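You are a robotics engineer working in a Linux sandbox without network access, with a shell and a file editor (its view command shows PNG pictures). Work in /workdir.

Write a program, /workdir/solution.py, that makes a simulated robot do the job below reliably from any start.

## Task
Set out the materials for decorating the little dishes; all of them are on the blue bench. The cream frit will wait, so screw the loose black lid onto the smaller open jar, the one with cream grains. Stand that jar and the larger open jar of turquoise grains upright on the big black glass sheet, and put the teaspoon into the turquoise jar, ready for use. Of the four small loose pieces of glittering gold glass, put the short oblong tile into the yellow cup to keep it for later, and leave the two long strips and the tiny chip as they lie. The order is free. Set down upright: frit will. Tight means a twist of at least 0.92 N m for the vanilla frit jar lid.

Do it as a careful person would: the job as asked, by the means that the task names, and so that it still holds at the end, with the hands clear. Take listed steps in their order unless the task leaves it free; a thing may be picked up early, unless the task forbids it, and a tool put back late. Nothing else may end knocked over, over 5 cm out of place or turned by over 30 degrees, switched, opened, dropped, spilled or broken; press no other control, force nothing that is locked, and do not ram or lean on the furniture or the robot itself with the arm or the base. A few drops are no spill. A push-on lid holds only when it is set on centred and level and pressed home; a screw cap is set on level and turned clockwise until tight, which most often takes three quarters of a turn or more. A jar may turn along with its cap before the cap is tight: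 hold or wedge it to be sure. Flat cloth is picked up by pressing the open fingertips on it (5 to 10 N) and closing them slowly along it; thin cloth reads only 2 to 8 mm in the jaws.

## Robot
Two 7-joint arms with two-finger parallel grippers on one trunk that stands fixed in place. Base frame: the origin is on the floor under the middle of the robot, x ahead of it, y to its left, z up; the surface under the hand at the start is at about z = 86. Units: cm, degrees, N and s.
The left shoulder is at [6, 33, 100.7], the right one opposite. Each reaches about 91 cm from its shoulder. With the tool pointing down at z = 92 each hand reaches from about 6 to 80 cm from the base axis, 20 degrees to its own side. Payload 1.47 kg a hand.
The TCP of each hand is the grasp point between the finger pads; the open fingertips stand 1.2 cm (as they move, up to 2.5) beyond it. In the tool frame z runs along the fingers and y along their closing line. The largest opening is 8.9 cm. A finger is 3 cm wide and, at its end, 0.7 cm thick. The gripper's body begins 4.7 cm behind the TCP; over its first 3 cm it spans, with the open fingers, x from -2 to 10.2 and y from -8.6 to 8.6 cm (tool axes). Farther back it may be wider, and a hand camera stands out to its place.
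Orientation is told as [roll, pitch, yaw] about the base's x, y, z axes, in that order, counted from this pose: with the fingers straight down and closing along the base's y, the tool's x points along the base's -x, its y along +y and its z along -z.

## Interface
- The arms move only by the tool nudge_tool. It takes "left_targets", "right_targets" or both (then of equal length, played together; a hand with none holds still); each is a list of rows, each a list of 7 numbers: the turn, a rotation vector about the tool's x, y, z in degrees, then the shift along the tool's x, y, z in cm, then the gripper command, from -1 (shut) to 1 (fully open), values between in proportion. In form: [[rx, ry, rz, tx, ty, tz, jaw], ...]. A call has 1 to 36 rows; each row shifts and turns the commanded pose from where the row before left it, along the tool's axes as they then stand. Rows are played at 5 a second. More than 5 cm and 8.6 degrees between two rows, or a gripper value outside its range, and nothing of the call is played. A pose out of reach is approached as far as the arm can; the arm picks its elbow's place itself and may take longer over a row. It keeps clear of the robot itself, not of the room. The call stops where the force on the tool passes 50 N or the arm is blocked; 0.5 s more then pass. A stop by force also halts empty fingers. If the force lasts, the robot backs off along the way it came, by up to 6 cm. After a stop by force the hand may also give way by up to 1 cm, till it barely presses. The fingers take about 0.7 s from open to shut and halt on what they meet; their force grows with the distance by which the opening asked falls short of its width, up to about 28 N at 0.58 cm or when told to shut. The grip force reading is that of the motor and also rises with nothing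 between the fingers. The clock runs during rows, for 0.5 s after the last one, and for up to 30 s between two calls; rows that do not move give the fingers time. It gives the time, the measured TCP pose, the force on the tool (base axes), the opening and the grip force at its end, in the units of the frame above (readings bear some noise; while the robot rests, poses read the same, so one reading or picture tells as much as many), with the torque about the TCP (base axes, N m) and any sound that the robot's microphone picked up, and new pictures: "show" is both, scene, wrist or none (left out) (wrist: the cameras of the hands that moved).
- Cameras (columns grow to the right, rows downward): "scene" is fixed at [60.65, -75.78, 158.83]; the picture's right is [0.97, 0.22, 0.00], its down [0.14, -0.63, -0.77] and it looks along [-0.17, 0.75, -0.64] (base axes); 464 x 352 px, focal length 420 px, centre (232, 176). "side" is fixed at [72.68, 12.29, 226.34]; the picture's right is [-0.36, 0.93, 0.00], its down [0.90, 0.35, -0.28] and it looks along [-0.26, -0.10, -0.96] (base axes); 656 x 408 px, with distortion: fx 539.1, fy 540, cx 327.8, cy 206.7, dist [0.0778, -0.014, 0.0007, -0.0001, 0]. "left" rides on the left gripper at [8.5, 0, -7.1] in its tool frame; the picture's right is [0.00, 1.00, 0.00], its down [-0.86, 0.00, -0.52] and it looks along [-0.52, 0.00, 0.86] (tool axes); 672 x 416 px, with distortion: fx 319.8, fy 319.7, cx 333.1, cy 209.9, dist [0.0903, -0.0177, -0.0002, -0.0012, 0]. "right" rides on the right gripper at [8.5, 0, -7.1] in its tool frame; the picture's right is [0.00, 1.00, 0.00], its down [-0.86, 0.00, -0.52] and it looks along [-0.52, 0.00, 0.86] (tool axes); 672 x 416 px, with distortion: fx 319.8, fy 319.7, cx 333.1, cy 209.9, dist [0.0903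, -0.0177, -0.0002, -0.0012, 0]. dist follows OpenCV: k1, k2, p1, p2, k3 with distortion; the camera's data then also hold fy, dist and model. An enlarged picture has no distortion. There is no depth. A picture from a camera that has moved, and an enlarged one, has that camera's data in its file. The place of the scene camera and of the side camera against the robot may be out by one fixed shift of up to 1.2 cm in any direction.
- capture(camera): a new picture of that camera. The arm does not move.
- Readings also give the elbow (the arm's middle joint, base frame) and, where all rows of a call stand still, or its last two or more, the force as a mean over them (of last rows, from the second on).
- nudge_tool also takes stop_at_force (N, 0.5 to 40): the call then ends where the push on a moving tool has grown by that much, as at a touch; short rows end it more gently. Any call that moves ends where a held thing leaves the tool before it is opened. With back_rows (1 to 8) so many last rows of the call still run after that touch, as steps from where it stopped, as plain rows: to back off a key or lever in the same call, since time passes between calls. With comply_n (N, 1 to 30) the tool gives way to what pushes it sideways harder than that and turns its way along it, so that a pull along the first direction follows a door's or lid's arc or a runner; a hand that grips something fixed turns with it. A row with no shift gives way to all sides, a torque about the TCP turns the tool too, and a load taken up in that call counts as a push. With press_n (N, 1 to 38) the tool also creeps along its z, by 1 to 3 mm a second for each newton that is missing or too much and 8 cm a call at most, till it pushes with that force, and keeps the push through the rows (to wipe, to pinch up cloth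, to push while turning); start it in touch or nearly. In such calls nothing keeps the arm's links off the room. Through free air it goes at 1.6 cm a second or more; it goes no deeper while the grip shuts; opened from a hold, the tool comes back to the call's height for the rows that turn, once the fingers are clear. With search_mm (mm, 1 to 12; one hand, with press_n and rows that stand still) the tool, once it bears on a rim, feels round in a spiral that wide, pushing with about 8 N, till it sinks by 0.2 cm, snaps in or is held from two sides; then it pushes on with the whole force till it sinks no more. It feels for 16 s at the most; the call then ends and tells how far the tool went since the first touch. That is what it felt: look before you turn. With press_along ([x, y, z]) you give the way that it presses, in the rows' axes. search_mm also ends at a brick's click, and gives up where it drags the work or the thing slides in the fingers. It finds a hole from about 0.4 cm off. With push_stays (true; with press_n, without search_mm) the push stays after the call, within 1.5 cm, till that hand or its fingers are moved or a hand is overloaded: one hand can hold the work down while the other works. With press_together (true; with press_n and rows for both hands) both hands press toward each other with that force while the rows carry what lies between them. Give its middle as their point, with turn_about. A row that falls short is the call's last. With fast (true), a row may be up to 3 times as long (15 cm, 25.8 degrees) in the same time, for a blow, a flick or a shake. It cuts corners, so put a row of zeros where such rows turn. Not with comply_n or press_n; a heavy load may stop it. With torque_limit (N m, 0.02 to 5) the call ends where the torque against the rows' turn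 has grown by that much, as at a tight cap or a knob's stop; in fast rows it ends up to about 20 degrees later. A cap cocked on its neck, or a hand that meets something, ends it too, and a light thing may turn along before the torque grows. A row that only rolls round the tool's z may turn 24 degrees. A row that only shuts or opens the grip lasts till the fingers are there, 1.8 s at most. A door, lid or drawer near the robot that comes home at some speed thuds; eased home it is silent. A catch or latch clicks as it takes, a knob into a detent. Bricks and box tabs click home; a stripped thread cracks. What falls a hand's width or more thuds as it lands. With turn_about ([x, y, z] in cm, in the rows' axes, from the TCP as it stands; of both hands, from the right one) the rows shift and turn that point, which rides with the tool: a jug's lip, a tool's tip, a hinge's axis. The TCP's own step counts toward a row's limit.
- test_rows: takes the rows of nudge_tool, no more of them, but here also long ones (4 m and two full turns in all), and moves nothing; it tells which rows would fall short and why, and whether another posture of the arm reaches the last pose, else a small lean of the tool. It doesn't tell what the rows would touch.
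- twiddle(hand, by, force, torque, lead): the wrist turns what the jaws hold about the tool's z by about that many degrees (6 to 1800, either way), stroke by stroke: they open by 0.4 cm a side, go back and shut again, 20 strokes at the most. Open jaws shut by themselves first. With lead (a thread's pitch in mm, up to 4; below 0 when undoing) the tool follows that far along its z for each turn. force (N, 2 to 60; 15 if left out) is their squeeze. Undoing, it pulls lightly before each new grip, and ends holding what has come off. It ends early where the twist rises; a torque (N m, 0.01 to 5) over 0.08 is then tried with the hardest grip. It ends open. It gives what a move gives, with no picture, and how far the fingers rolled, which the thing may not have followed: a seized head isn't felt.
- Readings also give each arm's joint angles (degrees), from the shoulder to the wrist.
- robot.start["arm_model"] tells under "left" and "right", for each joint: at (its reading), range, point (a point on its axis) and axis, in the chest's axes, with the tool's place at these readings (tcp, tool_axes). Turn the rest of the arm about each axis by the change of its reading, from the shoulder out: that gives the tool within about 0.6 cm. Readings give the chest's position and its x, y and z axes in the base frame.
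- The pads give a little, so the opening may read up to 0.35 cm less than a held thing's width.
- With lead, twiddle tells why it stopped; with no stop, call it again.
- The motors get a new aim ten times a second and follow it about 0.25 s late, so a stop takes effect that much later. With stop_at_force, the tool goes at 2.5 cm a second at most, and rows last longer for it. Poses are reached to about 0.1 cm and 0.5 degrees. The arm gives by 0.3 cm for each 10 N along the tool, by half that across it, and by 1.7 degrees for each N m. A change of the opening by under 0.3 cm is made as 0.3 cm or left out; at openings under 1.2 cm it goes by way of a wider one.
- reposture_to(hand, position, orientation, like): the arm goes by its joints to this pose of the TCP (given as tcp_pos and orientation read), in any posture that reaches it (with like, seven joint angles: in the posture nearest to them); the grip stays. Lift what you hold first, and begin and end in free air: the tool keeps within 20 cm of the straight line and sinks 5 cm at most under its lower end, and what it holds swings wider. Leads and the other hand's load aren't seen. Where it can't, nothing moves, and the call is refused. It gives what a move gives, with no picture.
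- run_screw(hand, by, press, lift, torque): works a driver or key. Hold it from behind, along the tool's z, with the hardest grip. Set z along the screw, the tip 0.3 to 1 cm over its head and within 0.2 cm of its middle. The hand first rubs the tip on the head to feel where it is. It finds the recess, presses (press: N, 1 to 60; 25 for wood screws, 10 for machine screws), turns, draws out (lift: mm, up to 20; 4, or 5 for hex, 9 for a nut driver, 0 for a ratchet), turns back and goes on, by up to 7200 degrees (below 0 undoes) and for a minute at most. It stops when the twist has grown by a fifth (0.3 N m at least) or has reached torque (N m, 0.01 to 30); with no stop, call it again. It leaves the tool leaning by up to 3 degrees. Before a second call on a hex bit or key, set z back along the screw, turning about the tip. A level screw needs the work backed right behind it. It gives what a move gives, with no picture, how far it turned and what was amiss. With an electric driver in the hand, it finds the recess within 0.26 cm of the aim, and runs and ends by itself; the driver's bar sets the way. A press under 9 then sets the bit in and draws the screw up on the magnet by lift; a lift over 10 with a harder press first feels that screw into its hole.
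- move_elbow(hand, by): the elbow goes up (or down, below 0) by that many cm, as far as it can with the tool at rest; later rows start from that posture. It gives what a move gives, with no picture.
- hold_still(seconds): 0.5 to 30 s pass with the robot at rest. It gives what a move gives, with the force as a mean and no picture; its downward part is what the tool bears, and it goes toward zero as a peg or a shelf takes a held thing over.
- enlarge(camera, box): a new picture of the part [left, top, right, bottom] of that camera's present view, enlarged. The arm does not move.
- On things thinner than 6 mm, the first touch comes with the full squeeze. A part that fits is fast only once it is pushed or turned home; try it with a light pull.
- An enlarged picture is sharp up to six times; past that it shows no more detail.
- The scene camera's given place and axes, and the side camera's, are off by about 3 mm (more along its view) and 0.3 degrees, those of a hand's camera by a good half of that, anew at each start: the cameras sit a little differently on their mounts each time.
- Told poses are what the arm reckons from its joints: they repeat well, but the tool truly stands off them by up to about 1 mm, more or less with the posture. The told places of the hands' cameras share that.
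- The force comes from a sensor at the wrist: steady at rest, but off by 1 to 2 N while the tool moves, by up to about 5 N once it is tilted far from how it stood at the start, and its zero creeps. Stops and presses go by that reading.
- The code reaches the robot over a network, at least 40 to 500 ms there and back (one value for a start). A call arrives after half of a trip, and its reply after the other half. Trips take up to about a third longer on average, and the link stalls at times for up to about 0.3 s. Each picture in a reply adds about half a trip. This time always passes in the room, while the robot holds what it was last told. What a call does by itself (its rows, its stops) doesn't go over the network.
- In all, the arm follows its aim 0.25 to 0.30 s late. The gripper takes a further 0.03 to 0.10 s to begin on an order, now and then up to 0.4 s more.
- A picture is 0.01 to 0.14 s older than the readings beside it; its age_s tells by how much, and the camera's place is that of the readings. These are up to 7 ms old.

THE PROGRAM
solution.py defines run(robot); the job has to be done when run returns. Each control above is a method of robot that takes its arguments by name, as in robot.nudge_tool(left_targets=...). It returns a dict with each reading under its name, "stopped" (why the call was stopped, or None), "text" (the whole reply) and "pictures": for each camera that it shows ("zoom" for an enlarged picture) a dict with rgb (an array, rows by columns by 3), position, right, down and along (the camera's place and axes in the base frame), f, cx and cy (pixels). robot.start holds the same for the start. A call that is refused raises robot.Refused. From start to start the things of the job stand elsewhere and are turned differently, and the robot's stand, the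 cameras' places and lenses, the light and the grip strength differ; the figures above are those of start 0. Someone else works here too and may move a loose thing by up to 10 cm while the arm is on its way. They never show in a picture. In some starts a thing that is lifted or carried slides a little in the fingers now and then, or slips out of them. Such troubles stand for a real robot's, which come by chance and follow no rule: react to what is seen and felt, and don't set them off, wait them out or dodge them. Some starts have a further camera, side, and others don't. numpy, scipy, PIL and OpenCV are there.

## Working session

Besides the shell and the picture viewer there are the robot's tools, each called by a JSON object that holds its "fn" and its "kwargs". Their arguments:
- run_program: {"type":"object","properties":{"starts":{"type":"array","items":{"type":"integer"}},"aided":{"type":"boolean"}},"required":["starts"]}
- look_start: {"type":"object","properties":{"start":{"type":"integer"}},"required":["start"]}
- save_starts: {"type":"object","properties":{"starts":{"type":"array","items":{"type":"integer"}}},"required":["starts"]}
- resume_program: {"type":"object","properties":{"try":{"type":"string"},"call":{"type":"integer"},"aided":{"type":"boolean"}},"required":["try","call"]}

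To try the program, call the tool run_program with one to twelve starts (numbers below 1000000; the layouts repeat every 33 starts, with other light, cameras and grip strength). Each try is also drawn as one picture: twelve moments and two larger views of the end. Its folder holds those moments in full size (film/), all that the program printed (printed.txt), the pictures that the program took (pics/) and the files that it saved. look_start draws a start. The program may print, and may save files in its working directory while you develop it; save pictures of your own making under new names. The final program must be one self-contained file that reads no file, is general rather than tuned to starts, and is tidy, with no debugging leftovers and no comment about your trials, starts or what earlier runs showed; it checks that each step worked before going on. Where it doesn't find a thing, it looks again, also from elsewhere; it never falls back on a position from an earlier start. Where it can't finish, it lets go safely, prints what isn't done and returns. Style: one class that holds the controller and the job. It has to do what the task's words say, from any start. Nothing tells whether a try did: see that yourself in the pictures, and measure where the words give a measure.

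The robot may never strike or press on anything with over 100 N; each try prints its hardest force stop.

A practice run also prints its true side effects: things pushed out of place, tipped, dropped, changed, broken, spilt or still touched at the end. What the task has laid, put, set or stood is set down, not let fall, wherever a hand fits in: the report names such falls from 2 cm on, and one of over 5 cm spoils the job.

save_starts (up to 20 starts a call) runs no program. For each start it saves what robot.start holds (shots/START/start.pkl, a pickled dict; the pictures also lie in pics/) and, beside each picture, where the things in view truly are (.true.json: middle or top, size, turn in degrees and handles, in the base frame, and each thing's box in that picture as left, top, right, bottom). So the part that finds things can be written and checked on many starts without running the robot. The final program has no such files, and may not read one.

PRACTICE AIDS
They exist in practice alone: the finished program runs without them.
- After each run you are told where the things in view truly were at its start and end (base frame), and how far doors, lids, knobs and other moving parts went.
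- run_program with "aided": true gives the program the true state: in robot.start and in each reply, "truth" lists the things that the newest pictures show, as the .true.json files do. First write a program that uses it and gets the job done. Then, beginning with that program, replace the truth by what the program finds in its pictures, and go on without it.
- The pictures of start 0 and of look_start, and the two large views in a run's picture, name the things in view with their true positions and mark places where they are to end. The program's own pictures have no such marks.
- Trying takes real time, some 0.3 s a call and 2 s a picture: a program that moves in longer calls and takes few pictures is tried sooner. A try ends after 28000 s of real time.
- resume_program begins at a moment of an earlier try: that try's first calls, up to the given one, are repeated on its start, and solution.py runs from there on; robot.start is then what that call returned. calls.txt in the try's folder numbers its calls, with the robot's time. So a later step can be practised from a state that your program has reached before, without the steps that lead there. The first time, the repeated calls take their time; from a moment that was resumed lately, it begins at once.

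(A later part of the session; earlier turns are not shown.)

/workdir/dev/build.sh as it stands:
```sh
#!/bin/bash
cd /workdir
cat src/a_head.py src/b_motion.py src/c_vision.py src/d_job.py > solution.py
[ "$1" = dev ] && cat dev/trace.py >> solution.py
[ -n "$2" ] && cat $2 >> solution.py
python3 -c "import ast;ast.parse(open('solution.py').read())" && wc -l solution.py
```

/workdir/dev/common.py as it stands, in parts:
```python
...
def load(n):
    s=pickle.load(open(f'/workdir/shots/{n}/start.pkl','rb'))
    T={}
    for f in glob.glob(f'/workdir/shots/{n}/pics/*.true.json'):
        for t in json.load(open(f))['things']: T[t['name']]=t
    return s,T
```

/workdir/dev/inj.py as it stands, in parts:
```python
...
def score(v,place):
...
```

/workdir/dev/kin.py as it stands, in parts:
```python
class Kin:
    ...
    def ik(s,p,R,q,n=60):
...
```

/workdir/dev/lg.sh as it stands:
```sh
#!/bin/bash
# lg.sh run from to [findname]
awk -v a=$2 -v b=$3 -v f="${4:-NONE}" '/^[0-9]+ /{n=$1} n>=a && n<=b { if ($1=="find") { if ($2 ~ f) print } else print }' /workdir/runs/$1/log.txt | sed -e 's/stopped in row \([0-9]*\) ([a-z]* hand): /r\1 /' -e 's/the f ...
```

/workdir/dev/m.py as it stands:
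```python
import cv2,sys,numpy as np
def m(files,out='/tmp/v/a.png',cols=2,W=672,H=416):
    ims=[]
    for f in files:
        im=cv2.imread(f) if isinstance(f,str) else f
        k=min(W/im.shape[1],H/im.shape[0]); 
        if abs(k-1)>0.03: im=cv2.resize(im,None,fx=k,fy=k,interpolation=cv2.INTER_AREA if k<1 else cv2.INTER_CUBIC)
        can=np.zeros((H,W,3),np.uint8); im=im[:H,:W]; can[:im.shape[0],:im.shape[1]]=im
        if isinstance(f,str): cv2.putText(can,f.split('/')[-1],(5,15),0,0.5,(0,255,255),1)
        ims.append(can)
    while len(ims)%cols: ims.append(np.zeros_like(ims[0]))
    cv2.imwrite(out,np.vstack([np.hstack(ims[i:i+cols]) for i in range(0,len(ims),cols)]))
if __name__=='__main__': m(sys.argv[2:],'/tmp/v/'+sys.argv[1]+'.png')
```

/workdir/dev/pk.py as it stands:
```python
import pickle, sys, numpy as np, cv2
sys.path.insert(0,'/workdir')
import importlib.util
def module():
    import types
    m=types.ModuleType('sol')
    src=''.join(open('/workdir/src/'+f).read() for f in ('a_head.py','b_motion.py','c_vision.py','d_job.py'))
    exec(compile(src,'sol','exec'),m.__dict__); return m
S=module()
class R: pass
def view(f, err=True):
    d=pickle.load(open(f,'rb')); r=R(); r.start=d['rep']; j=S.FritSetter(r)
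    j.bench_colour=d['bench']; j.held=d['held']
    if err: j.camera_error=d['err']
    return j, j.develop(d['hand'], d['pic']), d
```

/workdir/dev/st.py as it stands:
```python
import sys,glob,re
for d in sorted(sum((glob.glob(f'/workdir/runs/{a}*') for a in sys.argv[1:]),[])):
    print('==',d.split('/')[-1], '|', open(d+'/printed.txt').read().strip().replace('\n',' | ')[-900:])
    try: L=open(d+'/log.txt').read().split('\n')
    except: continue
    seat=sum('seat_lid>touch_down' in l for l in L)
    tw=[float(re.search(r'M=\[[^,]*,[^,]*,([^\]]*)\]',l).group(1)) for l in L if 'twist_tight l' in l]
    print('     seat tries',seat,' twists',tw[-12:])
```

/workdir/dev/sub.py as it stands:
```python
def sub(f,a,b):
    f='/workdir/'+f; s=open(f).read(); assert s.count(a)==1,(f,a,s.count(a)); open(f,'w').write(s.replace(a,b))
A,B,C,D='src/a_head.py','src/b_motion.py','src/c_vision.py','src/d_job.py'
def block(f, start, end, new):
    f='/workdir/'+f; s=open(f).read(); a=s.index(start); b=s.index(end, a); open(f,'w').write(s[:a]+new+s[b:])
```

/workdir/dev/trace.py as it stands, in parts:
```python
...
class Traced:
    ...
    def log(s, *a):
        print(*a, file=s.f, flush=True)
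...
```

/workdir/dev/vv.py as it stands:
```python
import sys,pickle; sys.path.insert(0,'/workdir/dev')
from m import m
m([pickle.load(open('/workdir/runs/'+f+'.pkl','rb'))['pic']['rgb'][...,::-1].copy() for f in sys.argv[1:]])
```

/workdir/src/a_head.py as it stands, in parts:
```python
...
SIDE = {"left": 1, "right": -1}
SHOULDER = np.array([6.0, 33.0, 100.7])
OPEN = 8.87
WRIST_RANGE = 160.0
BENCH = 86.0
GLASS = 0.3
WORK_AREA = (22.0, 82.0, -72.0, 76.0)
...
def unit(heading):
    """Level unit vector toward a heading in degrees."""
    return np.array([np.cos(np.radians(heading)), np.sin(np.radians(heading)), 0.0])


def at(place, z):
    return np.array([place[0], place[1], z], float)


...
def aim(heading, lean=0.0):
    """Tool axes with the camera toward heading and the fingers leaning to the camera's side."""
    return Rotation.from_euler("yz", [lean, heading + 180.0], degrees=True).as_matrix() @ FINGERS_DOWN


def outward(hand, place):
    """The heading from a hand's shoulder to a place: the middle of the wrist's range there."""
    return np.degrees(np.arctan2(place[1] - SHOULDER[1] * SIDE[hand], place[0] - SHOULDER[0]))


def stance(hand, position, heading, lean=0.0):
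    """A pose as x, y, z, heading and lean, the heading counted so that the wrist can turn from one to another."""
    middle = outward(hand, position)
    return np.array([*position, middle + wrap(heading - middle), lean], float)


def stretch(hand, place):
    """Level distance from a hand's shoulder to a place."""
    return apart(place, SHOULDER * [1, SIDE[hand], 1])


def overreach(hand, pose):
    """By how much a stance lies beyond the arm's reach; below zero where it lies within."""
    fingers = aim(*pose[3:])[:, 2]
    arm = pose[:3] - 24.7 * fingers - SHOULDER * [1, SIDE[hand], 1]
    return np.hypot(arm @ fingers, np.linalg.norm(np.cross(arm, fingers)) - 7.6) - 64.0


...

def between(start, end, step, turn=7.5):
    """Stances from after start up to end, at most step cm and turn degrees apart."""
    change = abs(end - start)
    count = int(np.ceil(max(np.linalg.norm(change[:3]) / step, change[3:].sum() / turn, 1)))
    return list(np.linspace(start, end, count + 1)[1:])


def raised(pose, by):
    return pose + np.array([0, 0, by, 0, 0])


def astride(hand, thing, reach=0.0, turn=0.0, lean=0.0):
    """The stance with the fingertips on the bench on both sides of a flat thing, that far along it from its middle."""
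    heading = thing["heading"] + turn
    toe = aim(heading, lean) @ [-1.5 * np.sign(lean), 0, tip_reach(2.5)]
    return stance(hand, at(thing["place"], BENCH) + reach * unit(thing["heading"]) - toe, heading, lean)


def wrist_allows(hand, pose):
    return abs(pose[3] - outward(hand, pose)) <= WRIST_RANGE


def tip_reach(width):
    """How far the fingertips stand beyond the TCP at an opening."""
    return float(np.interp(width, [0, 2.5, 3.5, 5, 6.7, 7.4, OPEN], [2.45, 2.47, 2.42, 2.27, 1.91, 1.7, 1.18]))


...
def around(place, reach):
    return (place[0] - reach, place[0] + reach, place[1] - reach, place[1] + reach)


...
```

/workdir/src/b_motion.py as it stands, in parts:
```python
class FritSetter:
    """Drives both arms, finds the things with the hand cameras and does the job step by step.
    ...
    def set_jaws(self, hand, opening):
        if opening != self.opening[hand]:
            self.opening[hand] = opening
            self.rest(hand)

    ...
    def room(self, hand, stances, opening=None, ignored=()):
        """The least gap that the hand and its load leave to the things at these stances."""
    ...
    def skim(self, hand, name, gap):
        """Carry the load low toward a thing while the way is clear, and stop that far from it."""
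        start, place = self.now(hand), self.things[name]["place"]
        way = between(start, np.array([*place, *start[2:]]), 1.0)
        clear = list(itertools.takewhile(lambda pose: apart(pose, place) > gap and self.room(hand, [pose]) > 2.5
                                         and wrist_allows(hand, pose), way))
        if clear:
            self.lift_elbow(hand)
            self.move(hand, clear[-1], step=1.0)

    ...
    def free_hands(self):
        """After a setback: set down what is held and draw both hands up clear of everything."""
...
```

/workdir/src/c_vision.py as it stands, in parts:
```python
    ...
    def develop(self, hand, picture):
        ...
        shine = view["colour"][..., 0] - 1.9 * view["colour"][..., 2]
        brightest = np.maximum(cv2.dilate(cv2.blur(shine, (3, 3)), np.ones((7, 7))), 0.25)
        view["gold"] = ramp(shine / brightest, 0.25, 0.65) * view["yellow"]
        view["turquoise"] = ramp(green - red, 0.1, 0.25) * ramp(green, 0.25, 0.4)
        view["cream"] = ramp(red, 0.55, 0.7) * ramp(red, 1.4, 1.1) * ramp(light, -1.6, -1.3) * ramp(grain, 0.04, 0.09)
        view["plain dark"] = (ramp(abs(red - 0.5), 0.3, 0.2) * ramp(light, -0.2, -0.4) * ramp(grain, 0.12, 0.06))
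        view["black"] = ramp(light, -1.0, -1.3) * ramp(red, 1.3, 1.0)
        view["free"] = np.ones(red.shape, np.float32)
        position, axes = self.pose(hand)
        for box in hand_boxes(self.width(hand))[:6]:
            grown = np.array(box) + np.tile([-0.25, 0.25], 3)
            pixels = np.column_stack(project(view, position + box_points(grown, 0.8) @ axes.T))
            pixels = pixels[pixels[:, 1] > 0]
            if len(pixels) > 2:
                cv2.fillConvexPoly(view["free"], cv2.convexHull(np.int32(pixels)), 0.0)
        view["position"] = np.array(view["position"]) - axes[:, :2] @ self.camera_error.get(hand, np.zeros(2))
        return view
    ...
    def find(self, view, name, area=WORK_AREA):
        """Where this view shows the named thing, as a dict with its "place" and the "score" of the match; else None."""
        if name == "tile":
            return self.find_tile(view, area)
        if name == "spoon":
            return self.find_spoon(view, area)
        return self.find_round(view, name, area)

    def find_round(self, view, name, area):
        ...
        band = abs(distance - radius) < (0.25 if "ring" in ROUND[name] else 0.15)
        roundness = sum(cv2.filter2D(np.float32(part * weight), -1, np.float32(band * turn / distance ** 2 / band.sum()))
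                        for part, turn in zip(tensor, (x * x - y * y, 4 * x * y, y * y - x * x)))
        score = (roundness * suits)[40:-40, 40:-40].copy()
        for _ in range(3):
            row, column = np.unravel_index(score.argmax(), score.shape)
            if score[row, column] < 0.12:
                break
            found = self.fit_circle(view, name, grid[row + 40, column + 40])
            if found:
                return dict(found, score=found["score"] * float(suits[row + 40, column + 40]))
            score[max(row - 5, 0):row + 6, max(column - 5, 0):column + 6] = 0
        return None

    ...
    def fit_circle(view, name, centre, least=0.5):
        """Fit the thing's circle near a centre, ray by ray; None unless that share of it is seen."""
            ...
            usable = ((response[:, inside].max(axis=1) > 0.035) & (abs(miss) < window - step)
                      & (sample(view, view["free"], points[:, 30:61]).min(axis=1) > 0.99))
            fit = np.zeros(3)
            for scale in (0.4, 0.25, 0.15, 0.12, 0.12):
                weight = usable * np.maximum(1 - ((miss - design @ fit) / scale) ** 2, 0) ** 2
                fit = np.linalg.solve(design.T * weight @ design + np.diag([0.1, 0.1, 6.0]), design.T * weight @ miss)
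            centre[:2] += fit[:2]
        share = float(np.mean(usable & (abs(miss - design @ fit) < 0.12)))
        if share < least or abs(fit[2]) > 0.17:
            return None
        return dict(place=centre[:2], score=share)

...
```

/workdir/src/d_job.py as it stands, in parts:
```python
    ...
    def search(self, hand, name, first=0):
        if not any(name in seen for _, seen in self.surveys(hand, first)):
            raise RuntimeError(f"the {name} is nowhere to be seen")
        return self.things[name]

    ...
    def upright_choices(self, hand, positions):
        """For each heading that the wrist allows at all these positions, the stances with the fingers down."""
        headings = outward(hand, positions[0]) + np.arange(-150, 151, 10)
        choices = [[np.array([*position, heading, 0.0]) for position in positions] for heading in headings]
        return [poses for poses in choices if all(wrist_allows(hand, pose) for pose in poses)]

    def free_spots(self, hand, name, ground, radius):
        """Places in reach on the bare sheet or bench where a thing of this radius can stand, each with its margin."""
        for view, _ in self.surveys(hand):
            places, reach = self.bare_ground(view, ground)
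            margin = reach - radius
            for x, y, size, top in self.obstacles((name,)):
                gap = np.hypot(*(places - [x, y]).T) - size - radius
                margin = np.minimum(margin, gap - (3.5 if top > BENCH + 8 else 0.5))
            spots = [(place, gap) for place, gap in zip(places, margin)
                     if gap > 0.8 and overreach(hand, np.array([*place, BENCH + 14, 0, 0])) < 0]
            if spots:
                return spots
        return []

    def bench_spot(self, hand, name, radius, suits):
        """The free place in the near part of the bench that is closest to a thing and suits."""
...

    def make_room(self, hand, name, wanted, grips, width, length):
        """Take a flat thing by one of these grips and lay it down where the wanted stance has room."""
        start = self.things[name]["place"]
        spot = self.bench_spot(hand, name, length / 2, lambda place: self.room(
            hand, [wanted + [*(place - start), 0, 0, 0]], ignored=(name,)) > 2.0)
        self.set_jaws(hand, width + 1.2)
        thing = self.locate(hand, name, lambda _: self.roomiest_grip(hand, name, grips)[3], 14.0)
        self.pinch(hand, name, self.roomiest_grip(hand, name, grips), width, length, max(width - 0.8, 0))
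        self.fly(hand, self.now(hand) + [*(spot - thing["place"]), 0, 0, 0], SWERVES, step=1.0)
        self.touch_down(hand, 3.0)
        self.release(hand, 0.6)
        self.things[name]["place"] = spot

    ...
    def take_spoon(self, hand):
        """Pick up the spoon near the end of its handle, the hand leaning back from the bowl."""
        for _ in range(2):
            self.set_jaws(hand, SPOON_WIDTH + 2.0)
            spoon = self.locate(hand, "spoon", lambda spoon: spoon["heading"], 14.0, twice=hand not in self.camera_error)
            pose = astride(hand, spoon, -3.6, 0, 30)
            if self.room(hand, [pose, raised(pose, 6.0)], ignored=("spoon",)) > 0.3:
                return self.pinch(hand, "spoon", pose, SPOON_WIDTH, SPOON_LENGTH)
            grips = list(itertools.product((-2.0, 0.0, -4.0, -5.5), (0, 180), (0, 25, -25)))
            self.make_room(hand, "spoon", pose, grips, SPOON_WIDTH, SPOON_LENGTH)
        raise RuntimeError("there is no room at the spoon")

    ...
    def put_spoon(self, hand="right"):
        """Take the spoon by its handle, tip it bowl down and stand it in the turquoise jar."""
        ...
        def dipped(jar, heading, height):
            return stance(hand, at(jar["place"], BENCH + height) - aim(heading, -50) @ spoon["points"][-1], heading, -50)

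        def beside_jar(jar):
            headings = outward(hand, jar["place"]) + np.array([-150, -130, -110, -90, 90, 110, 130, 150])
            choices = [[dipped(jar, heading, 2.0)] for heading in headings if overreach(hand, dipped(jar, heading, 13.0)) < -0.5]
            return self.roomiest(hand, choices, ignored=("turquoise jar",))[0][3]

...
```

```bash
cd /workdir && cat > /tmp/inner.py <<'E'
import sys,pickle; sys.path.insert(0,'/workdir/dev')
from pk import *
from scipy.spatial.transform import Rotation as Rot
exec(open('/workdir/dev/kin.py').read())
st=pickle.load(open('shots/0/start.pkl','rb')); K=Kin(st,'right'); K.lo=K.lo+3;K.hi=K.hi-3
rng=np.random.default_rng(0)
def sol(pose,n=14):
    R=S.aim(*pose[3:]); out=[]
    for i in range(n):
        q=np.array([S.outward('right',pose),10,0,130,0,60,0.])+rng.normal(0,1,7)*[50,40,50,25,50,40,100]*(i>0)
        q=K.ik(pose[:3],R,np.clip(q,K.lo,K.hi))
        if q is not None: out.append(q)
    return out
def d(pose):
    f=S.aim(*pose[3:])[:,2]; a=pose[:3]-24.7*f-S.SHOULDER*[1,-1,1]; return np.linalg.norm(a), S.overreach('right',pose)+64
for turn in (0,20,45,70):
  for x in (27,31,34,37,40):
    pose=np.array([x,-33,88.9,turn,30.]); s=sol(pose)
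    b=min(s,key=lambda q:abs(q[2])+abs(q[4])+abs(q[0])) if s else None
    print(turn,x,np.round(d(pose),1),len(s),None if b is None else np.round(b))
E
python3 /tmp/inner.py
python3 - <<'E'
import sys,glob,re; sys.path.insert(0,'/workdir/dev')
from pk import *
out=[]
for f in sorted(glob.glob('/workdir/runs/0[12]*_start*/log.txt')):
    for l in open(f):
        m=re.search(r'grasp r n1 p=\[(.*?)\] o=\[(.*?)\]',l)
        if m and 'pinch' in l:
            p=np.array(eval(m[1]));o=eval(m[2]); R=S.Rotation.from_euler('xyz',o,degrees=True).as_matrix()@S.FINGERS_DOWN
            a=p-24.7*R[:,2]-[6,-33,100.7]
            out.append((round(np.linalg.norm(a),1),round(np.hypot(a@R[:,2],np.linalg.norm(np.cross(a,R[:,2]))-7.6),1),f[14:26],p.tolist(),o))
for o in sorted(out)[:8]: print(o)
E
```

```text
0 27 [12.9  6.1] 0 None
0 31 [15.9  8.4] 1 [ -37.  -41.   13.  166. -138.  -32.  123.]
0 34 [18.4 10.8] 1 [ -37.  -33.   17.  162. -136.  -29.  124.]
0 37 [21.  13.4] 8 [-16. -50.  31. 178.  49.  24. -30.]
0 40 [23.7 16.1] 11 [  0. -36.   0. 176.   0.  11.   0.]
20 27 [14.1  7.3] 1 [ 21. -51. -24. 166. 164. -33. 172.]
20 31 [17.   9.6] 0 None
20 34 [19.5 11.9] 3 [ 37. -97. -68. 178. -76.  69.  16.]
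20 37 [22.  14.4] 6 [ -4. -46.   2. 178.  33.  23. -49.]
20 40 [24.7 17.1] 10 [  5. -35.  -7. 173.  25.  16. -45.]
45 27 [17.9 11.3] 1 [  77.  115. -136.  176.   73.  140. -127.]
45 31 [20.8 13.6] 2 [ 22. -85. -63. 177. -48.  60. -30.]
45 34 [23.2 15.8] 13 [  2. -51. -22. 176.  14.  37. -70.]
45 37 [25.8 18.3] 10 [  0. -39. -13. 170.  30.  34. -80.]
45 40 [28.4 20.8] 9 [ -5. -29.  -5. 164.  42.  34. -87.]
70 27 [22.5 16.3] 12 [ -1. -62. -35. 175.  -0.  61. -89.]
70 31 [25.7 18.9] 13 [  2. -47. -28. 170.  13.  53. -96.]
70 34 [28.1 21.2] 11 [  -3.  -36.  -18.  165.   25.   51. -104.]
70 37 [30.7 23.6] 11 [   3.  -28.  -20.  160.   28.   48. -105.]
70 40 [33.4 26.1] 9 [   7.  -22.  -23.  155.   31.   46. -106.]
(np.float64(20.5), np.float64(12.9), '028_start130', [36.11, -38.42, 88.86], (0.0, 30.2, 170.9))
(np.float64(21.7), np.float64(14.4), '028_start131', [29.09, -19.72, 88.94], (-0.1, 30.1, -107.3))
(np.float64(22.3), np.float64(14.7), '026_start119', [30.93, -16.15, 88.94], (-0.1, 30.0, -117.6))
(np.float64(22.4), np.float64(14.8), '018_start53/', [30.89, -16.16, 88.93], (-0.2, 29.7, -117.7))
(np.float64(23.9), np.float64(16.8), '019_start44/', [31.67, -28.57, 88.92], (-0.1, 29.8, -113.8))
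(np.float64(23.9), np.float64(16.8), '021_start44/', [31.61, -28.65, 88.93], (0.0, 30.0, -113.3))
(np.float64(24.2), np.float64(17.1), '018_start44/', [31.84, -28.43, 88.91], (-0.2, 30.0, -113.0))
(np.float64(24.2), np.float64(17.1), '023_start110', [31.8, -28.39, 88.98], (-0.2, 29.9, -113.0))
```

```bash
cd /workdir && python3 - <<'E'
import sys,re; sys.path.insert(0,'/workdir/dev')
from sub import *
block(A,'def overreach(hand, pose):','def between(','''def arm_length(hand, pose):
    """How far the wrist is from the shoulder at a stance."""
    fingers = aim(*pose[3:])[:, 2]
    arm = pose[:3] - 24.7 * fingers - SHOULDER * [1, SIDE[hand], 1]
    return np.hypot(arm @ fingers, np.linalg.norm(np.cross(arm, fingers)) - 7.6)


def arm_allows(hand, pose, margin=0.0):
    """Whether the wrist can turn to a stance, and the arm fold or stretch to it."""
    return (abs(pose[3] - outward(hand, pose)) <= WRIST_RANGE
            and FOLDED + margin < arm_length(hand, pose) < STRETCHED - margin)


def in_reach(hand, pose, most=99.0):
    """The stance itself or, where the arm cannot stretch to it, the nearest one toward the shoulder."""
    while stretch(hand, pose) > (30 if arm_length(hand, pose) > STRETCHED - 0.6 else most):
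        pose = pose - np.array([*0.2 * unit(outward(hand, pose)), 0, 0])
    return pose


''')
block(A,'def wrist_allows(','def tip_reach(','')
sub(A,'WRIST_RANGE = 160.0\n','WRIST_RANGE = 160.0\nFOLDED, STRETCHED = 13.0, 64.6\n')
for f in (B,D):
    s=open(f).read().replace('wrist_allows','arm_allows'); open(f,'w').write(s)
sub(D,'overreach(hand, np.array([*place, BENCH + 14, 0, 0])) < 0]','arm_allows(hand, stance(hand, at(place, BENCH + 14), 0), 0.6)]')
sub(D,'if overreach(hand, dipped(jar, heading, 13.0)) < -0.5]','if arm_allows(hand, dipped(jar, heading, 13.0), 1.0)]')
block(D,'    def make_room(','        self.set_jaws(hand, width + 1.2)','''    def make_room(self, hand, name, wanted, grips, width, length):
        """Take a flat thing by one of these grips and lay it down where the hand can take the wanted stance."""
        def suits(place):
            pose = wanted + [*(place - self.things[name]["place"]), 0, 0, 0]
            return arm_allows(hand, pose, 3.0) and self.room(hand, [pose], ignored=(name,)) > 2.0

        spot = self.bench_spot(hand, name, length / 2, suits)
''')
sub(D,'if self.room(hand, [pose, raised(pose, 6.0)], ignored=("spoon",)) > 0.3:','if arm_allows(hand, pose) and self.room(hand, [pose, raised(pose, 6.0)], ignored=("spoon",)) > 0.3:')
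sub(D,'''        """For each heading that the wrist allows''','''        """For each heading that the arm allows''')
E
grep -n overreach src/*.py
python3 - <<'E'
import sys,glob,json; sys.path.insert(0,'/workdir/dev')
from pk import *
out=[]
for s in range(33):
    T={}
    for f in glob.glob(f'/workdir/shots/{s}/pics/*.true.json'):
        d=json.load(open(f)); d=d if isinstance(d,list) else d.get('things',d)
        for t in d: T[t['name']]=t
    t=T['teaspoon']; th=dict(place=np.array(t['centre'][:2]),heading=t['yaw'])
    p=S.astride('right',th,-3.6,0,30)
    out.append((s,round(p[3]-S.outward('right',p)),round(S.arm_length('right',p))))
print(out)
E
```

```text
[(0, 96, 25), (1, 140, 40), (2, 72, 26), (3, 107, 32), (4, 3, 20), (5, 170, 46), (6, -161, 40), (7, 90, 30), (8, 115, 35), (9, -54, 28), (10, -156, 37), (11, 56, 17), (12, -122, 42), (13, -126, 37), (14, -110, 46), (15, -45, 19), (16, 172, 42), (17, 69, 20), (18, -41, 23), (19, 91, 33), (20, 30, 15), (21, 140, 48), (22, -114, 27), (23, 45, 23), (24, 24, 17), (25, 120, 42), (26, -55, 35), (27, 124, 37), (28, -95, 30), (29, -121, 39), (30, -8, 8), (31, 1, 13), (32, 44, 15)]
```

```bash
cd /workdir && python3 - <<'E'
import sys,re; sys.path.insert(0,'/workdir/dev')
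from sub import *
block(A,'def arm_allows(','def in_reach(','''def arm_allows(hand, pose, margin=0.0, wrist=WRIST_RANGE):
    """Whether the wrist can turn to a stance, and the arm fold or stretch to it."""
    return abs(pose[3] - outward(hand, pose)) <= wrist and FOLDED + margin < arm_length(hand, pose) < STRETCHED - margin


''')
sub(D,'if arm_allows(hand, pose) and self.room(hand, [pose, raised(pose, 6.0)], ignored=("spoon",)) > 0.3:','if arm_allows(hand, pose, wrist=175) and self.room(hand, [pose, raised(pose, 6.0)], ignored=("spoon",)) > 0.3:')
E
cat > dev/x_spoon.py <<'E'


_run = run
def run(robot):
    def only(self):
        self.free_spots("right", "closed jar", "sheet", 3.7)
        self.done.add(self.stand_turquoise)
        for _ in range(3):
            try:
                self.put_spoon(); print("ok"); break
            except RuntimeError as e:
                print("setback", e); self.free_hands()
    FritSetter.run = only
    _run(robot)
E
dev/build.sh dev dev/x_spoon.py
```

```text
1308 solution.py
```

{"fn": "resume_program", "kwargs": {"try": "028_start129", "call": 51, "aided": true}}

```text
start 129: the program crashed; ended at 213 s after 31 calls; force stops 0; side effects: frit spoon is still touched; picture: runs/029_start129/film.png
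truly, at the start (base frame, cm): dichroic glass tile middle [66.3, 13.7, 86.4], turned -123.0 degrees; frit cup middle [36.2, 33.6, 88.8], turned 29.0 degrees; vanilla frit jar middle [32.5, -17.0, 90.5], turned -75.0 degrees; big black glass sheet middle [66.4, -0.7, 86.1], turned -90.0 degrees; turquoise frit jar middle [44.7, -18.8, 91.5], turned 95.0 degrees; teaspoon middle [34.0, -36.1, 86.7], turned -13.0 degrees; vanilla frit jar lid middle [41.0, 14.0, 86.8], turned -90.0 degrees
truly, at the end (base frame, cm): dichroic glass tile middle [36.0, 33.5, 86.5], turned 94.0 degrees; frit cup middle [36.1, 33.2, 88.8], turned 28.0 degrees; vanilla frit jar middle [32.5, -17.0, 90.5], turned -75.0 degrees; big black glass sheet middle [66.4, -0.7, 86.1], turned -90.0 degrees; turquoise frit jar middle [58.9, -13.6, 91.8], turned 95.0 degrees; teaspoon middle [40.9, -47.1, 88.5], turned -15.0 degrees; clear glass square middle [58.5, -45.5, 86.1], turned -93.0 degrees; black glass square middle [58.5, -57.5, 86.1], turned -89.0 degrees; white glass square middle [58.5, -33.5, 86.1], turned -88.0 degrees; fused white glass blank middle [57.2, -70.5, 86.3], turned -92.0 degrees; frit cup middle [76.5, -53.5, 88.8], turned -90.0 degrees; clear glass square middle [72.5, -65.0, 86.1], turned -87.0 degrees; kiln-washed dish mould middle [57.5, -85.0, 87.1], turned -90.0 degrees; clear glass strip middle [65.0, 59.5, 86.9], turned -87.0 degrees; kiln power switch middle [67.3, -78.5, 92.6], turned to -13.0 degrees (shut -13.0, open 13.0)
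truly, parts that move: kiln power switch turns from -13 (shut) to 13 (open) degrees: -13 at the start, -13 to -13 on the way, -13 at the end
Traceback (most recent call last):
  File "solution.py", line 1308, in run
    _run(robot)
    ~~~~^^^^^^^
  File "solution.py", line 1292, in run
    try: job.run()
         ~~~~~~~^^
  File "solution.py", line 1304, in only
    self.put_spoon(); print("ok"); break
    ~~~~~~~~~~~~~~^^
  File "solution.py", line 1059, in put_spoon
    self.skim(hand, "turquoise jar", 14.0)
    ~~~~~~~~~^^^^^^^^^^^^^^^^^^^^^^^^^^^^^
  File "solution.py", line 371, in skim
    start, place = self.now(hand), self.things[name]["place"]
                                   ~~~~~~~~~~~^^^^^^
KeyError: 'turquoise jar'
```

```bash
cd /workdir && grep -B3 "locate>search>surveys capture" runs/02[368]_start*/log.txt | grep "to_viewpoint" | awk '{g=$0; sub(/.* g=/,"",g); if (g+0>2.5) print}' | cut -c1-170; W=170 dev/lg.sh 029_start129 3 31 NONE | cut -c1-120; python3 dev/st.py 028 | grep -v "==" | cut -c1-200
```

```text
runs/028_start129/log.txt-19 55.5 surveys>to_viewpoint>fly l n20 p=[44.99,17.94,121.96] o=[0.1,0.0,89.9] F=[0.6,0.4,0.4] M=[-0.04,0.08,0.0] w=1.79 g=8.3 q7=-66 
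3 144.3 take_turn>to_viewpoint>fly l n2 p=[36.01,62.05,120.04] o=[0.0,0.0,-45.0] F=[0.3,0.4,0.2] M=[-0.05,0.06,0.01] w=8
4 145.9 put_spoon>take_spoon>set_jaws r n2 p=[34.95,-12.05,126.95] o=[0.1,0.1,0.0] F=[-0.3,-0.2,-0.1] M=[0.02,-0.05,-0.0
5 149.3 L>s>fly r n13 p=[34.11,-35.93,99.95] o=[0.1,0.1,-25.6] F=[-0.2,-0.3,-0.1] M=[0.04,-0.03,0.0] w=2.83 g=0.1 q7=-14
6 take_spoon>L>s CAP tile[36.0,33.5,86.5]/94/0 cup[36.1,33.2,88.8]/28/0 van[32.5,-17.0,90.5]/-75/0 tur[58.9,-13.6,91.8]/
7 155.9 L>s>fly r n24 p=[34.22,-36.21,99.97] o=[-0.1,-0.1,166.7] F=[0.2,-0.3,-0.1] M=[0.04,0.02,0.0] w=2.83 g=0.1 q7=4 
8 take_spoon>L>s CAP tile[36.0,33.5,86.5]/94/0 cup[36.1,33.2,88.8]/28/0 van[32.5,-17.0,90.5]/-75/0 tur[58.9,-13.6,91.8]/
9 163.6 surveys>to_viewpoint>fly r n29 p=[34.93,-12.09,126.94] o=[0.2,-0.2,0.2] F=[-0.4,-0.3,0.0] M=[0.03,-0.07,0.0] w=2
10 bench_spot>free_spots>surveys CAP tile[36.0,33.5,86.5]/94/0 cup[36.1,33.2,88.8]/28/0 van[32.5,-17.0,90.5]/-75/0 tur[5
11 168.0 take_spoon>make_room>set_jaws r n2 p=[34.93,-12.11,126.93] o=[0.2,-0.2,0.1] F=[-0.5,-0.5,0.1] M=[0.06,-0.08,0.0
12 174.6 L>s>fly r n29 p=[33.94,-35.95,99.96] o=[-0.1,-0.2,166.8] F=[-0.2,-0.4,0.6] M=[0.05,-0.03,0.0] w=2.04 g=0.0 q7=5
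13 make_room>L>s CAP tile[36.0,33.5,86.5]/94/0 cup[36.1,33.2,88.8]/28/0 van[32.5,-17.0,90.5]/-75/0 tur[58.9,-13.6,91.8]/
14 178.6 make_room>pinch>land r n11 p=[31.74,-35.58,90.45] o=[0.0,-24.9,166.8] F=[-0.2,0.1,0.3] M=[-0.01,-0.03,0.0] w=2.
15 180.0 make_room>pinch>land r n3 p=[31.74,-35.58,90.45] o=[0.0,-24.9,166.8] F=[0.1,0.1,0.3] M=[-0.03,0.0,0.0] w=2.04 g
16 183.3 pinch>land>touch_down r n17 p=[31.8,-35.57,88.95] o=[0.0,-24.9,166.8] F=[-0.4,-0.1,0.5] M=[0.01,-0.06,-0.01] w=
17 184.8 pinch>grasp>set_jaws r n2 p=[31.79,-35.57,88.95] o=[0.0,-24.9,166.8] F=[-0.4,-0.1,0.0] M=[0.01,-0.05,-0.01] w=0
18 185.8 make_room>pinch>grasp r n1 p=[31.79,-35.57,88.95] o=[0.0,-24.9,166.8] F=[-0.5,-0.2,0.1] M=[0.02,-0.05,-0.01] w=
19 187.4 take_spoon>make_room>pinch r n4 p=[31.74,-35.54,90.75] o=[0.0,-24.9,166.8] F=[0.2,0.0,-0.4] M=[0.0,0.06,-0.01] 
20 191.2 take_spoon>make_room>fly r n15 p=[38.69,-46.72,90.74] o=[0.0,-24.9,166.7] F=[0.2,0.1,-0.3] M=[-0.02,0.06,0.0] w
21 194.8 take_spoon>make_room>touch_down r n20 p=[38.66,-46.67,88.94] o=[0.0,-24.9,166.7] F=[0.1,0.1,0.2] M=[-0.01,0.04,
22 196.2 make_room>release>set_jaws r n2 p=[38.66,-46.67,88.96] o=[0.0,-24.9,166.7] F=[0.2,0.0,0.3] M=[0.02,0.02,0.0] w=
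23 197.8 put_spoon>take_spoon>set_jaws r n2 p=[38.66,-46.67,88.96] o=[0.0,-24.9,166.7] F=[0.1,-0.1,-0.1] M=[0.01,0.04,0.
24 200.1 L>s>fly r n7 p=[40.88,-47.07,100.04] o=[0.1,-0.2,166.9] F=[0.2,-0.3,0.0] M=[0.04,0.03,-0.01] w=2.83 g=0.1 q7=-7
25 take_spoon>L>s CAP tile[36.0,33.5,86.5]/94/0 cup[36.1,33.2,88.8]/28/0 van[32.5,-17.0,90.5]/-75/0 tur[58.9,-13.6,91.8]
26 204.2 take_spoon>pinch>land r n12 p=[37.46,-46.2,90.44] o=[-0.1,29.9,166.4] F=[0.3,-1.0,0.5] M=[0.14,0.05,0.06] w=2.8
27 205.7 take_spoon>pinch>land r n3 p=[37.47,-46.21,90.48] o=[0.0,30.0,166.4] F=[0.2,-0.9,0.4] M=[0.11,0.05,0.05] w=2.83
28 209.2 pinch>land>touch_down r n17 p=[37.43,-46.18,88.97] o=[-0.1,29.9,166.4] F=[0.4,-1.0,0.7] M=[0.15,0.07,0.07] w=2.
29 210.4 pinch>grasp>set_jaws r n2 p=[37.43,-46.18,88.98] o=[-0.1,30.0,166.4] F=[0.4,-0.9,1.1] M=[0.15,0.07,0.07] w=0.85
30 211.4 take_spoon>pinch>grasp r n1 p=[37.43,-46.18,88.98] o=[-0.1,30.0,166.4] F=[0.4,-0.9,1.1] M=[0.15,0.07,0.07] w=0.
31 213.0 put_spoon>take_spoon>pinch r n4 p=[37.44,-46.19,90.73] o=[-0.1,29.9,166.4] F=[0.2,-1.1,0.3] M=[0.15,0.06,0.07] 
camera error {'right': array([-0.21480142, -0.03688403])}
     seat tries 1  twists [0.05, 0.04, 0.02, 0.01, -0.01, 0.04, 0.37, 1.06, 1.2]
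     seat tries 1  twists [0.04, 0.04, 0.07, 0.08, 0.0, 0.07, 0.2, 0.77, 1.15]
     seat tries 1  twists [0.06, 0.05, 0.05, 0.06, 0.0, 0.05, 0.04, 0.87, 0.69, 0.94, 1.26]
     seat tries 2  twists [0.06, 0.05, 0.05, 0.05, 0.01, 0.75, 1.05, 1.3]
     seat tries 1  twists [0.03, 0.04, 0.04, 0.03, -0.02, 0.06, 0.87, 1.11, 1.21]
     seat tries 1  twists [0.07, 0.05, 0.05, 0.35, 0.01, 1.04, 1.2]
     seat tries 1  twists [0.03, 0.05, 0.06, 0.43, -0.02, 0.93, 0.87, 1.11, 1.25]
     seat tries 1  twists [0.05, 0.05, -0.01, 0.05, 0.04, 0.06, 0.06, -0.01, 0.05, 0.11, 0.76, 1.18]
     seat tries 1  twists [0.03, 0.03, 0.06, 0.0, 0.03, 0.04, 0.04, 0.29, -0.01, 0.79, 1.09, 1.3]
     seat tries 3  twists [0.01, 0.07, 0.07, 0.0, 0.04, 0.04, 0.06, 0.0, 0.08, 0.97, 1.16]
     seat tries 1  twists [0.03, 0.02, 0.05, 0.01, -0.02, 0.04, 0.71, 1.04, 1.25]
     seat tries 1  twists [0.04, 0.04, -0.01, 0.06, 0.03, 0.03, 0.03, -0.02, 0.05, 0.0, 0.79, 1.17]
```

```bash
cd /workdir && W=170 dev/lg.sh 028_start129 14 26 'cup'; python3 dev/vv.py 028_start129/v017_left 028_start129/v020_left
```

```text
14 39.9 keep_tile>take_tile>pinch l n4 p=[66.76,14.53,90.65] o=[0.1,0.0,-123.5] F=[0.2,0.3,0.4] M=[-0.03,0.03,0.0] w=1.79 g=7.9 q7=56 
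15 41.5 keep_tile>skim>lift_elbow l n0 p=[66.77,14.51,90.65] o=[0.1,0.0,-123.5] F=[0.3,0.2,0.3] M=[-0.04,0.06,0.0] w=1.79 g=8.0 q7=68 
     | left hand out of reach, approached as far as the arm can: row 1
16 47.3 keep_tile>skim l n25 p=[46.9,27.12,90.69] o=[0.1,0.0,-123.5] F=[0.2,0.2,0.2] M=[-0.03,0.04,0.0] w=1.79 g=8.1 q7=67 
17 50.2 L>s>fly l n10 p=[33.61,30.86,95.56] o=[-0.2,0.0,-127.9] F=[-0.1,0.6,0.2] M=[-0.09,0.0,0.0] w=1.79 g=7.8 q7=67 
18 keep_tile>L>s CAP 
        find cup None
        find cup None
19 55.5 surveys>to_viewpoint>fly l n20 p=[44.99,17.94,121.96] o=[0.1,0.0,89.9] F=[0.6,0.4,0.4] M=[-0.04,0.08,0.0] w=1.79 g=8.3 q7=-66 
20 locate>search>surveys CAP 
        find cup {'place': [36.22, 33.64], 'score': 0.78}
21 61.1 L>s>fly l n11 p=[36.06,37.59,95.47] o=[-0.2,0.1,91.2] F=[0.6,0.4,0.2] M=[-0.06,0.11,-0.01] w=1.79 g=7.9 q7=-68 
22 keep_tile>L>s CAP 
        find cup None
        find cup {'place': [36.13, 33.29], 'score': 0.52}
23 63.5 keep_tile l n5 p=[36.04,33.08,94.99] o=[-0.2,0.0,91.2] F=[0.4,0.1,0.1] M=[-0.02,0.07,-0.01] w=1.79 g=8.3 q7=-63 
24 66.9 keep_tile>touch_down l n13 p=[36.16,33.08,89.99] o=[-0.2,0.1,91.2] F=[0.2,0.0,0.3] M=[0.01,0.04,-0.01] w=1.79 g=8.7 q7=-62 
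25 68.3 keep_tile>release>set_jaws l n2 p=[36.15,33.08,90.0] o=[-0.2,0.1,91.2] F=[0.0,0.2,0.3] M=[-0.03,0.02,-0.01] w=2.16 g=0.0 q7=-62 
26 69.8 keep_tile l n3 p=[36.09,33.07,91.01] o=[-0.2,0.1,91.2] F=[0.3,0.1,-0.2] M=[0.0,0.05,-0.01] w=2.16 g=0.1 q7=-62 Traceback (most recent call last):
  File "/workdir/dev/vv.py", line 3, in <module>
    m([pickle.load(open('/workdir/runs/'+f+'.pkl','rb'))['pic']['rgb'][...,::-1].copy() for f in sys.argv[1:]])
                   ~~~~^^^^^^^^^^^^^^^^^^^^^^^^^^^^^^^^
FileNotFoundError: [Errno 2] No such file or directory: '/workdir/runs/028_start129/v017_left.pkl'
```

View /tmp/v/a.png

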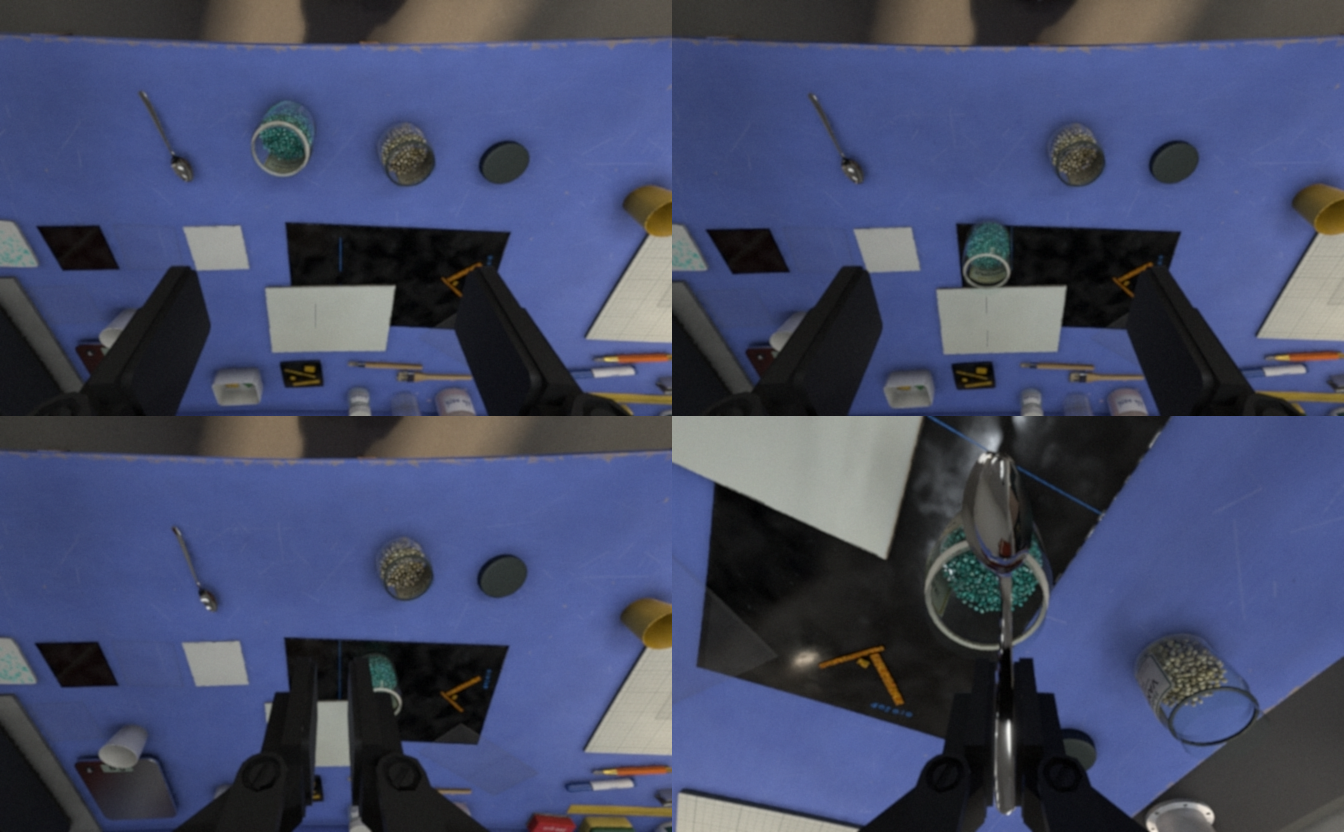

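```bash
cd /workdir && python3 - <<'E'
import sys,glob; sys.path.insert(0,'/workdir/dev')
from pk import *
ims=[]
for f in ('028_start129/v018_left','028_start129/v022_left'):
    j,v,d=view('/workdir/runs/'+f+'.pkl')
    a=np.float32(v['rgb'][...,::-1]); ims.append(np.vstack([a,np.dstack([v['yellow']*v['free']*255]*3)]))
cv2.imwrite('/tmp/v/a.png',np.uint8(np.hstack(ims)))
E
python3 - <<'E'
import glob,re,collections
S=collections.defaultdict(list)
for f in sorted(glob.glob('/workdir/runs/02[368]_start*/log.txt')):
    L=open(f).read().split('\n')
    for i,l in enumerate(L):
        if 'locate>sight capture' in l:
            k=i+1
            while L[k].lstrip().startswith('find'): k+=1
            last=L[k-1].strip(); m=re.search(r"'score': ([\d.]+)",last)
            name=re.match(r'find (.*?) (\{|None)',last)[1].replace(' jar','').replace('cream','vanilla')
            S[(l.split()[1].split('>')[0].replace('stand_cream','stand_vanilla'),name)].append((float(m[1]) if m else 0,f[14:26]))
for k,v in S.items():
    v.sort(); print(k,len(v),[(a,b[-3:]) for a,b in v[:5]],'median',v[len(v)//2][0])
E
```

```text
('take_tile', 'tile') 97 [(0.65, '112'), (0.68, '117'), (0.75, '106'), (0.81, '102'), (0.88, '109')] median 0.9
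('keep_tile', 'cup') 37 [(0, '129'), (0.52, '129'), (0.81, '107'), (0.81, '114'), (0.82, '103')] median 0.88
('tile_is_kept', 'cup') 45 [(0.73, '107'), (0.75, '121'), (0.76, '101'), (0.76, '119'), (0.76, '124')] median 0.92
('take_round', 'turquoise') 76 [(0.84, '119'), (0.93, '103'), (0.98, '114'), (0.98, '121'), (0.98, '114')] median 1.0
('stand_turquoise', 'turquoise') 36 [(0.7, '123'), (0.77, '115'), (0.77, '120'), (0.77, '123'), (0.78, '128')] median 0.83
('take_spoon', 'spoon') 57 [(0.74, '106'), (0.77, '116'), (0.79, '115'), (0.83, '121'), (0.89, '105')] median 0.97
('put_spoon', 'turquoise') 41 [(0.61, '115'), (0.67, '104'), (0.67, '114'), (0.68, '114'), (0.68, '124')] median 0.73
('spoon_is_in_jar', 'turquoise') 46 [(0.84, '114'), (0.86, '125'), (0.88, '111'), (0.88, '122'), (0.89, '103')] median 0.98
('take_round', 'lid') 82 [(0.7, '121'), (0.71, '103'), (0.72, '112'), (0.72, '112'), (0.72, '113')] median 0.84
('start_lid', 'vanilla') 41 [(0.6, '129'), (0.7, '104'), (0.7, '120'), (0.7, '124'), (0.72, '106')] median 0.81
('tighten_lid', 'closed') 38 [(0.43, '102'), (0.61, '101'), (0.71, '129'), (0.72, '121'), (0.72, '122')] median 0.81
('take_round', 'closed') 46 [(0.57, '101'), (0.62, '128'), (0.67, '129'), (0.68, '129'), (0.71, '107')] median 0.82
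('stand_vanilla', 'closed') 37 [(0.5, '122'), (0.54, '103'), (0.58, '122'), (0.6, '112'), (0.6, '125')] median 0.74
('make_room', 'spoon') 1 [(0.97, '113')] median 0.97
```

View /tmp/v/a.png

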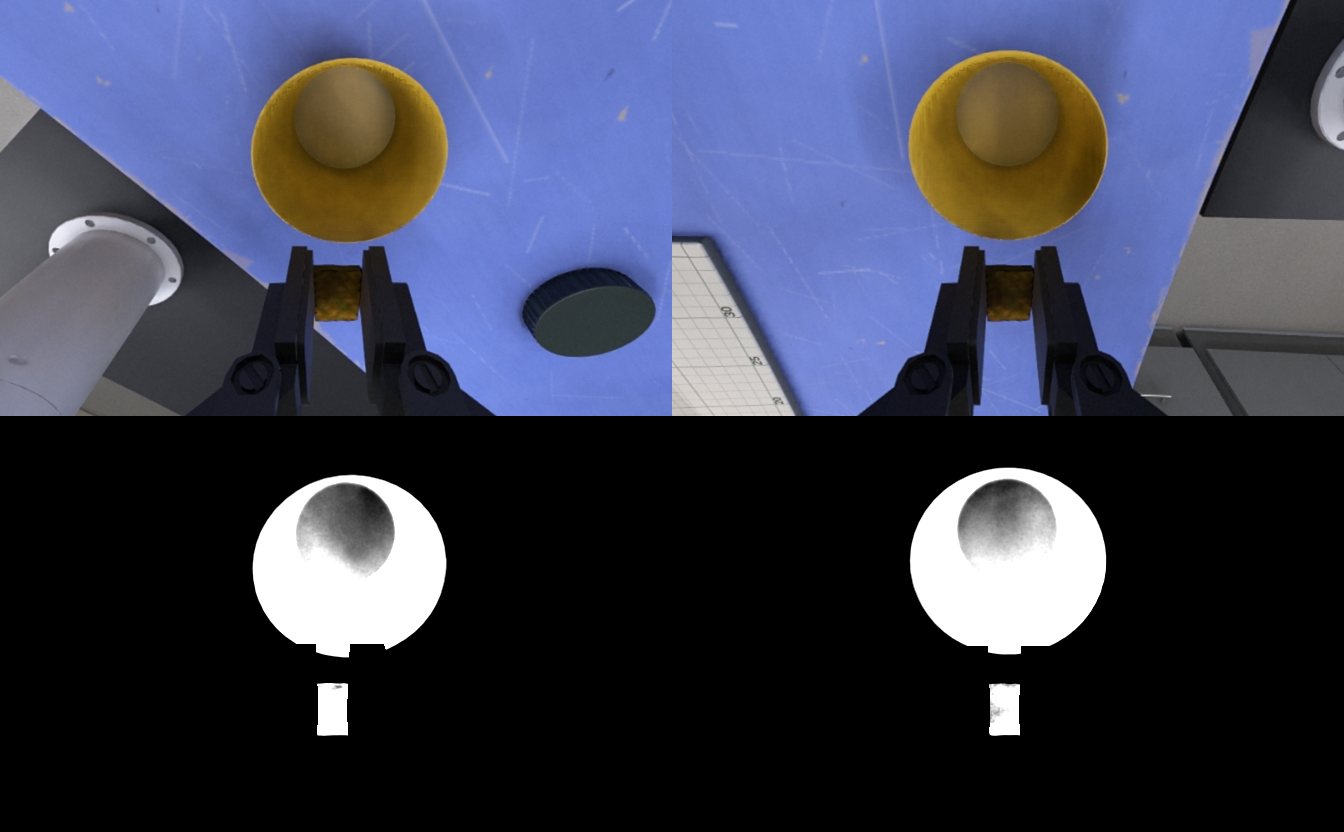

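```bash
cd /workdir && cat > /tmp/dbg.py <<'E'
import sys,glob; sys.path.insert(0,'/workdir/dev')
from pk import *
src=''.join(open('/workdir/src/'+f).read() for f in ('a_head.py','b_motion.py','c_vision.py','d_job.py'))
src=src.replace("        if share < least or abs(fit[2]) > 0.17:","        print('   fit',np.round(centre,2),np.round(fit,2),round(share,2),usable.mean().round(2))\n        if share < least or abs(fit[2]) > 0.17:")
src=src.replace("            found = self.fit_circle(view, name, grid[row + 40, column + 40])","            print('  cand',grid[row+40,column+40],score[row,column],suits[row+40,column+40],roundness[row+40,column+40])\n            found = self.fit_circle(view, name, grid[row + 40, column + 40])")
exec(compile(src,'s','exec'),S.__dict__)
for f in ('028_start129/v018_left','028_start129/v022_left','028_start130/v018_left'):
    j,v,d=view('/workdir/runs/'+f+'.pkl'); print(f,d['err'],v['position'],v['age_s'] if 'age_s' in v else '')
    c=(36.1,33.2) if '129' in f else (36.8,36.5)
    print(j.find(v,'cup',S.around(c,12)))
    j.fit_circle(v,'cup',S.at(c,91.5))
E
python3 /tmp/dbg.py
```

```text
028_start129/v018_left {'left': array([-0.11505485,  0.14025277])} [ 38.82000594  37.67694263 102.62048957] 0.02
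  cand [36.3 33.7 91.5] 0.7040726 1.0 0.7040726
   fit [36.28 33.61 91.5 ] [0. 0. 0.] 0.0 0.0
  cand [36.15 34.6  91.5 ] 0.32177478 0.82099515 0.3919326
   fit [36.12 34.34 91.5 ] [ 0.02 -0.01 -0.02] 0.31 0.44
  cand [37.2 33.7 91.5] 0.24978915 0.87960595 0.28397846
   fit [37.44 33.79 91.5 ] [-0.01  0.04  0.02] 0.23 0.3
None
   fit [36.42 33.5  91.5 ] [0.08 0.04 0.06] 0.44 0.5
028_start129/v022_left {'left': array([-0.11505485,  0.14025277])} [ 36.35263066  28.91790863 102.53069038] 0.019
  cand [36.15 33.4  91.5 ] 0.73751986 1.0 0.73751986
   fit [36.21 33.35 91.5 ] [ 0.01 -0.09  0.1 ] 0.34 0.38
  cand [36.  34.3 91.5] 0.30758289 1.0 0.30758289
   fit [36.16 33.58 91.5 ] [ 0.01 -0.06  0.1 ] 0.62 0.62
{'place': array([36.16465397, 33.57675909]), 'score': 0.6222222222222222}
   fit [36.23 33.35 91.5 ] [ 0.02 -0.09  0.1 ] 0.34 0.4Traceback (most recent call last):
  File "/tmp/dbg.py", line 8, in <module>
    j,v,d=view('/workdir/runs/'+f+'.pkl'); print(f,d['err'],v['position'],v['age_s'] if 'age_s' in v else '')
          ~~~~^^^^^^^^^^^^^^^^^^^^^^^^^^^
  File "/workdir/dev/pk.py", line 12, in view
    d=pickle.load(open(f,'rb')); r=R(); r.start=d['rep']; j=S.FritSetter(r)
                  ~~~~^^^^^^^^
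FileNotFoundError: [Errno 2] No such file or directory: '/workdir/runs/028_start130/v018_left.pkl'
```

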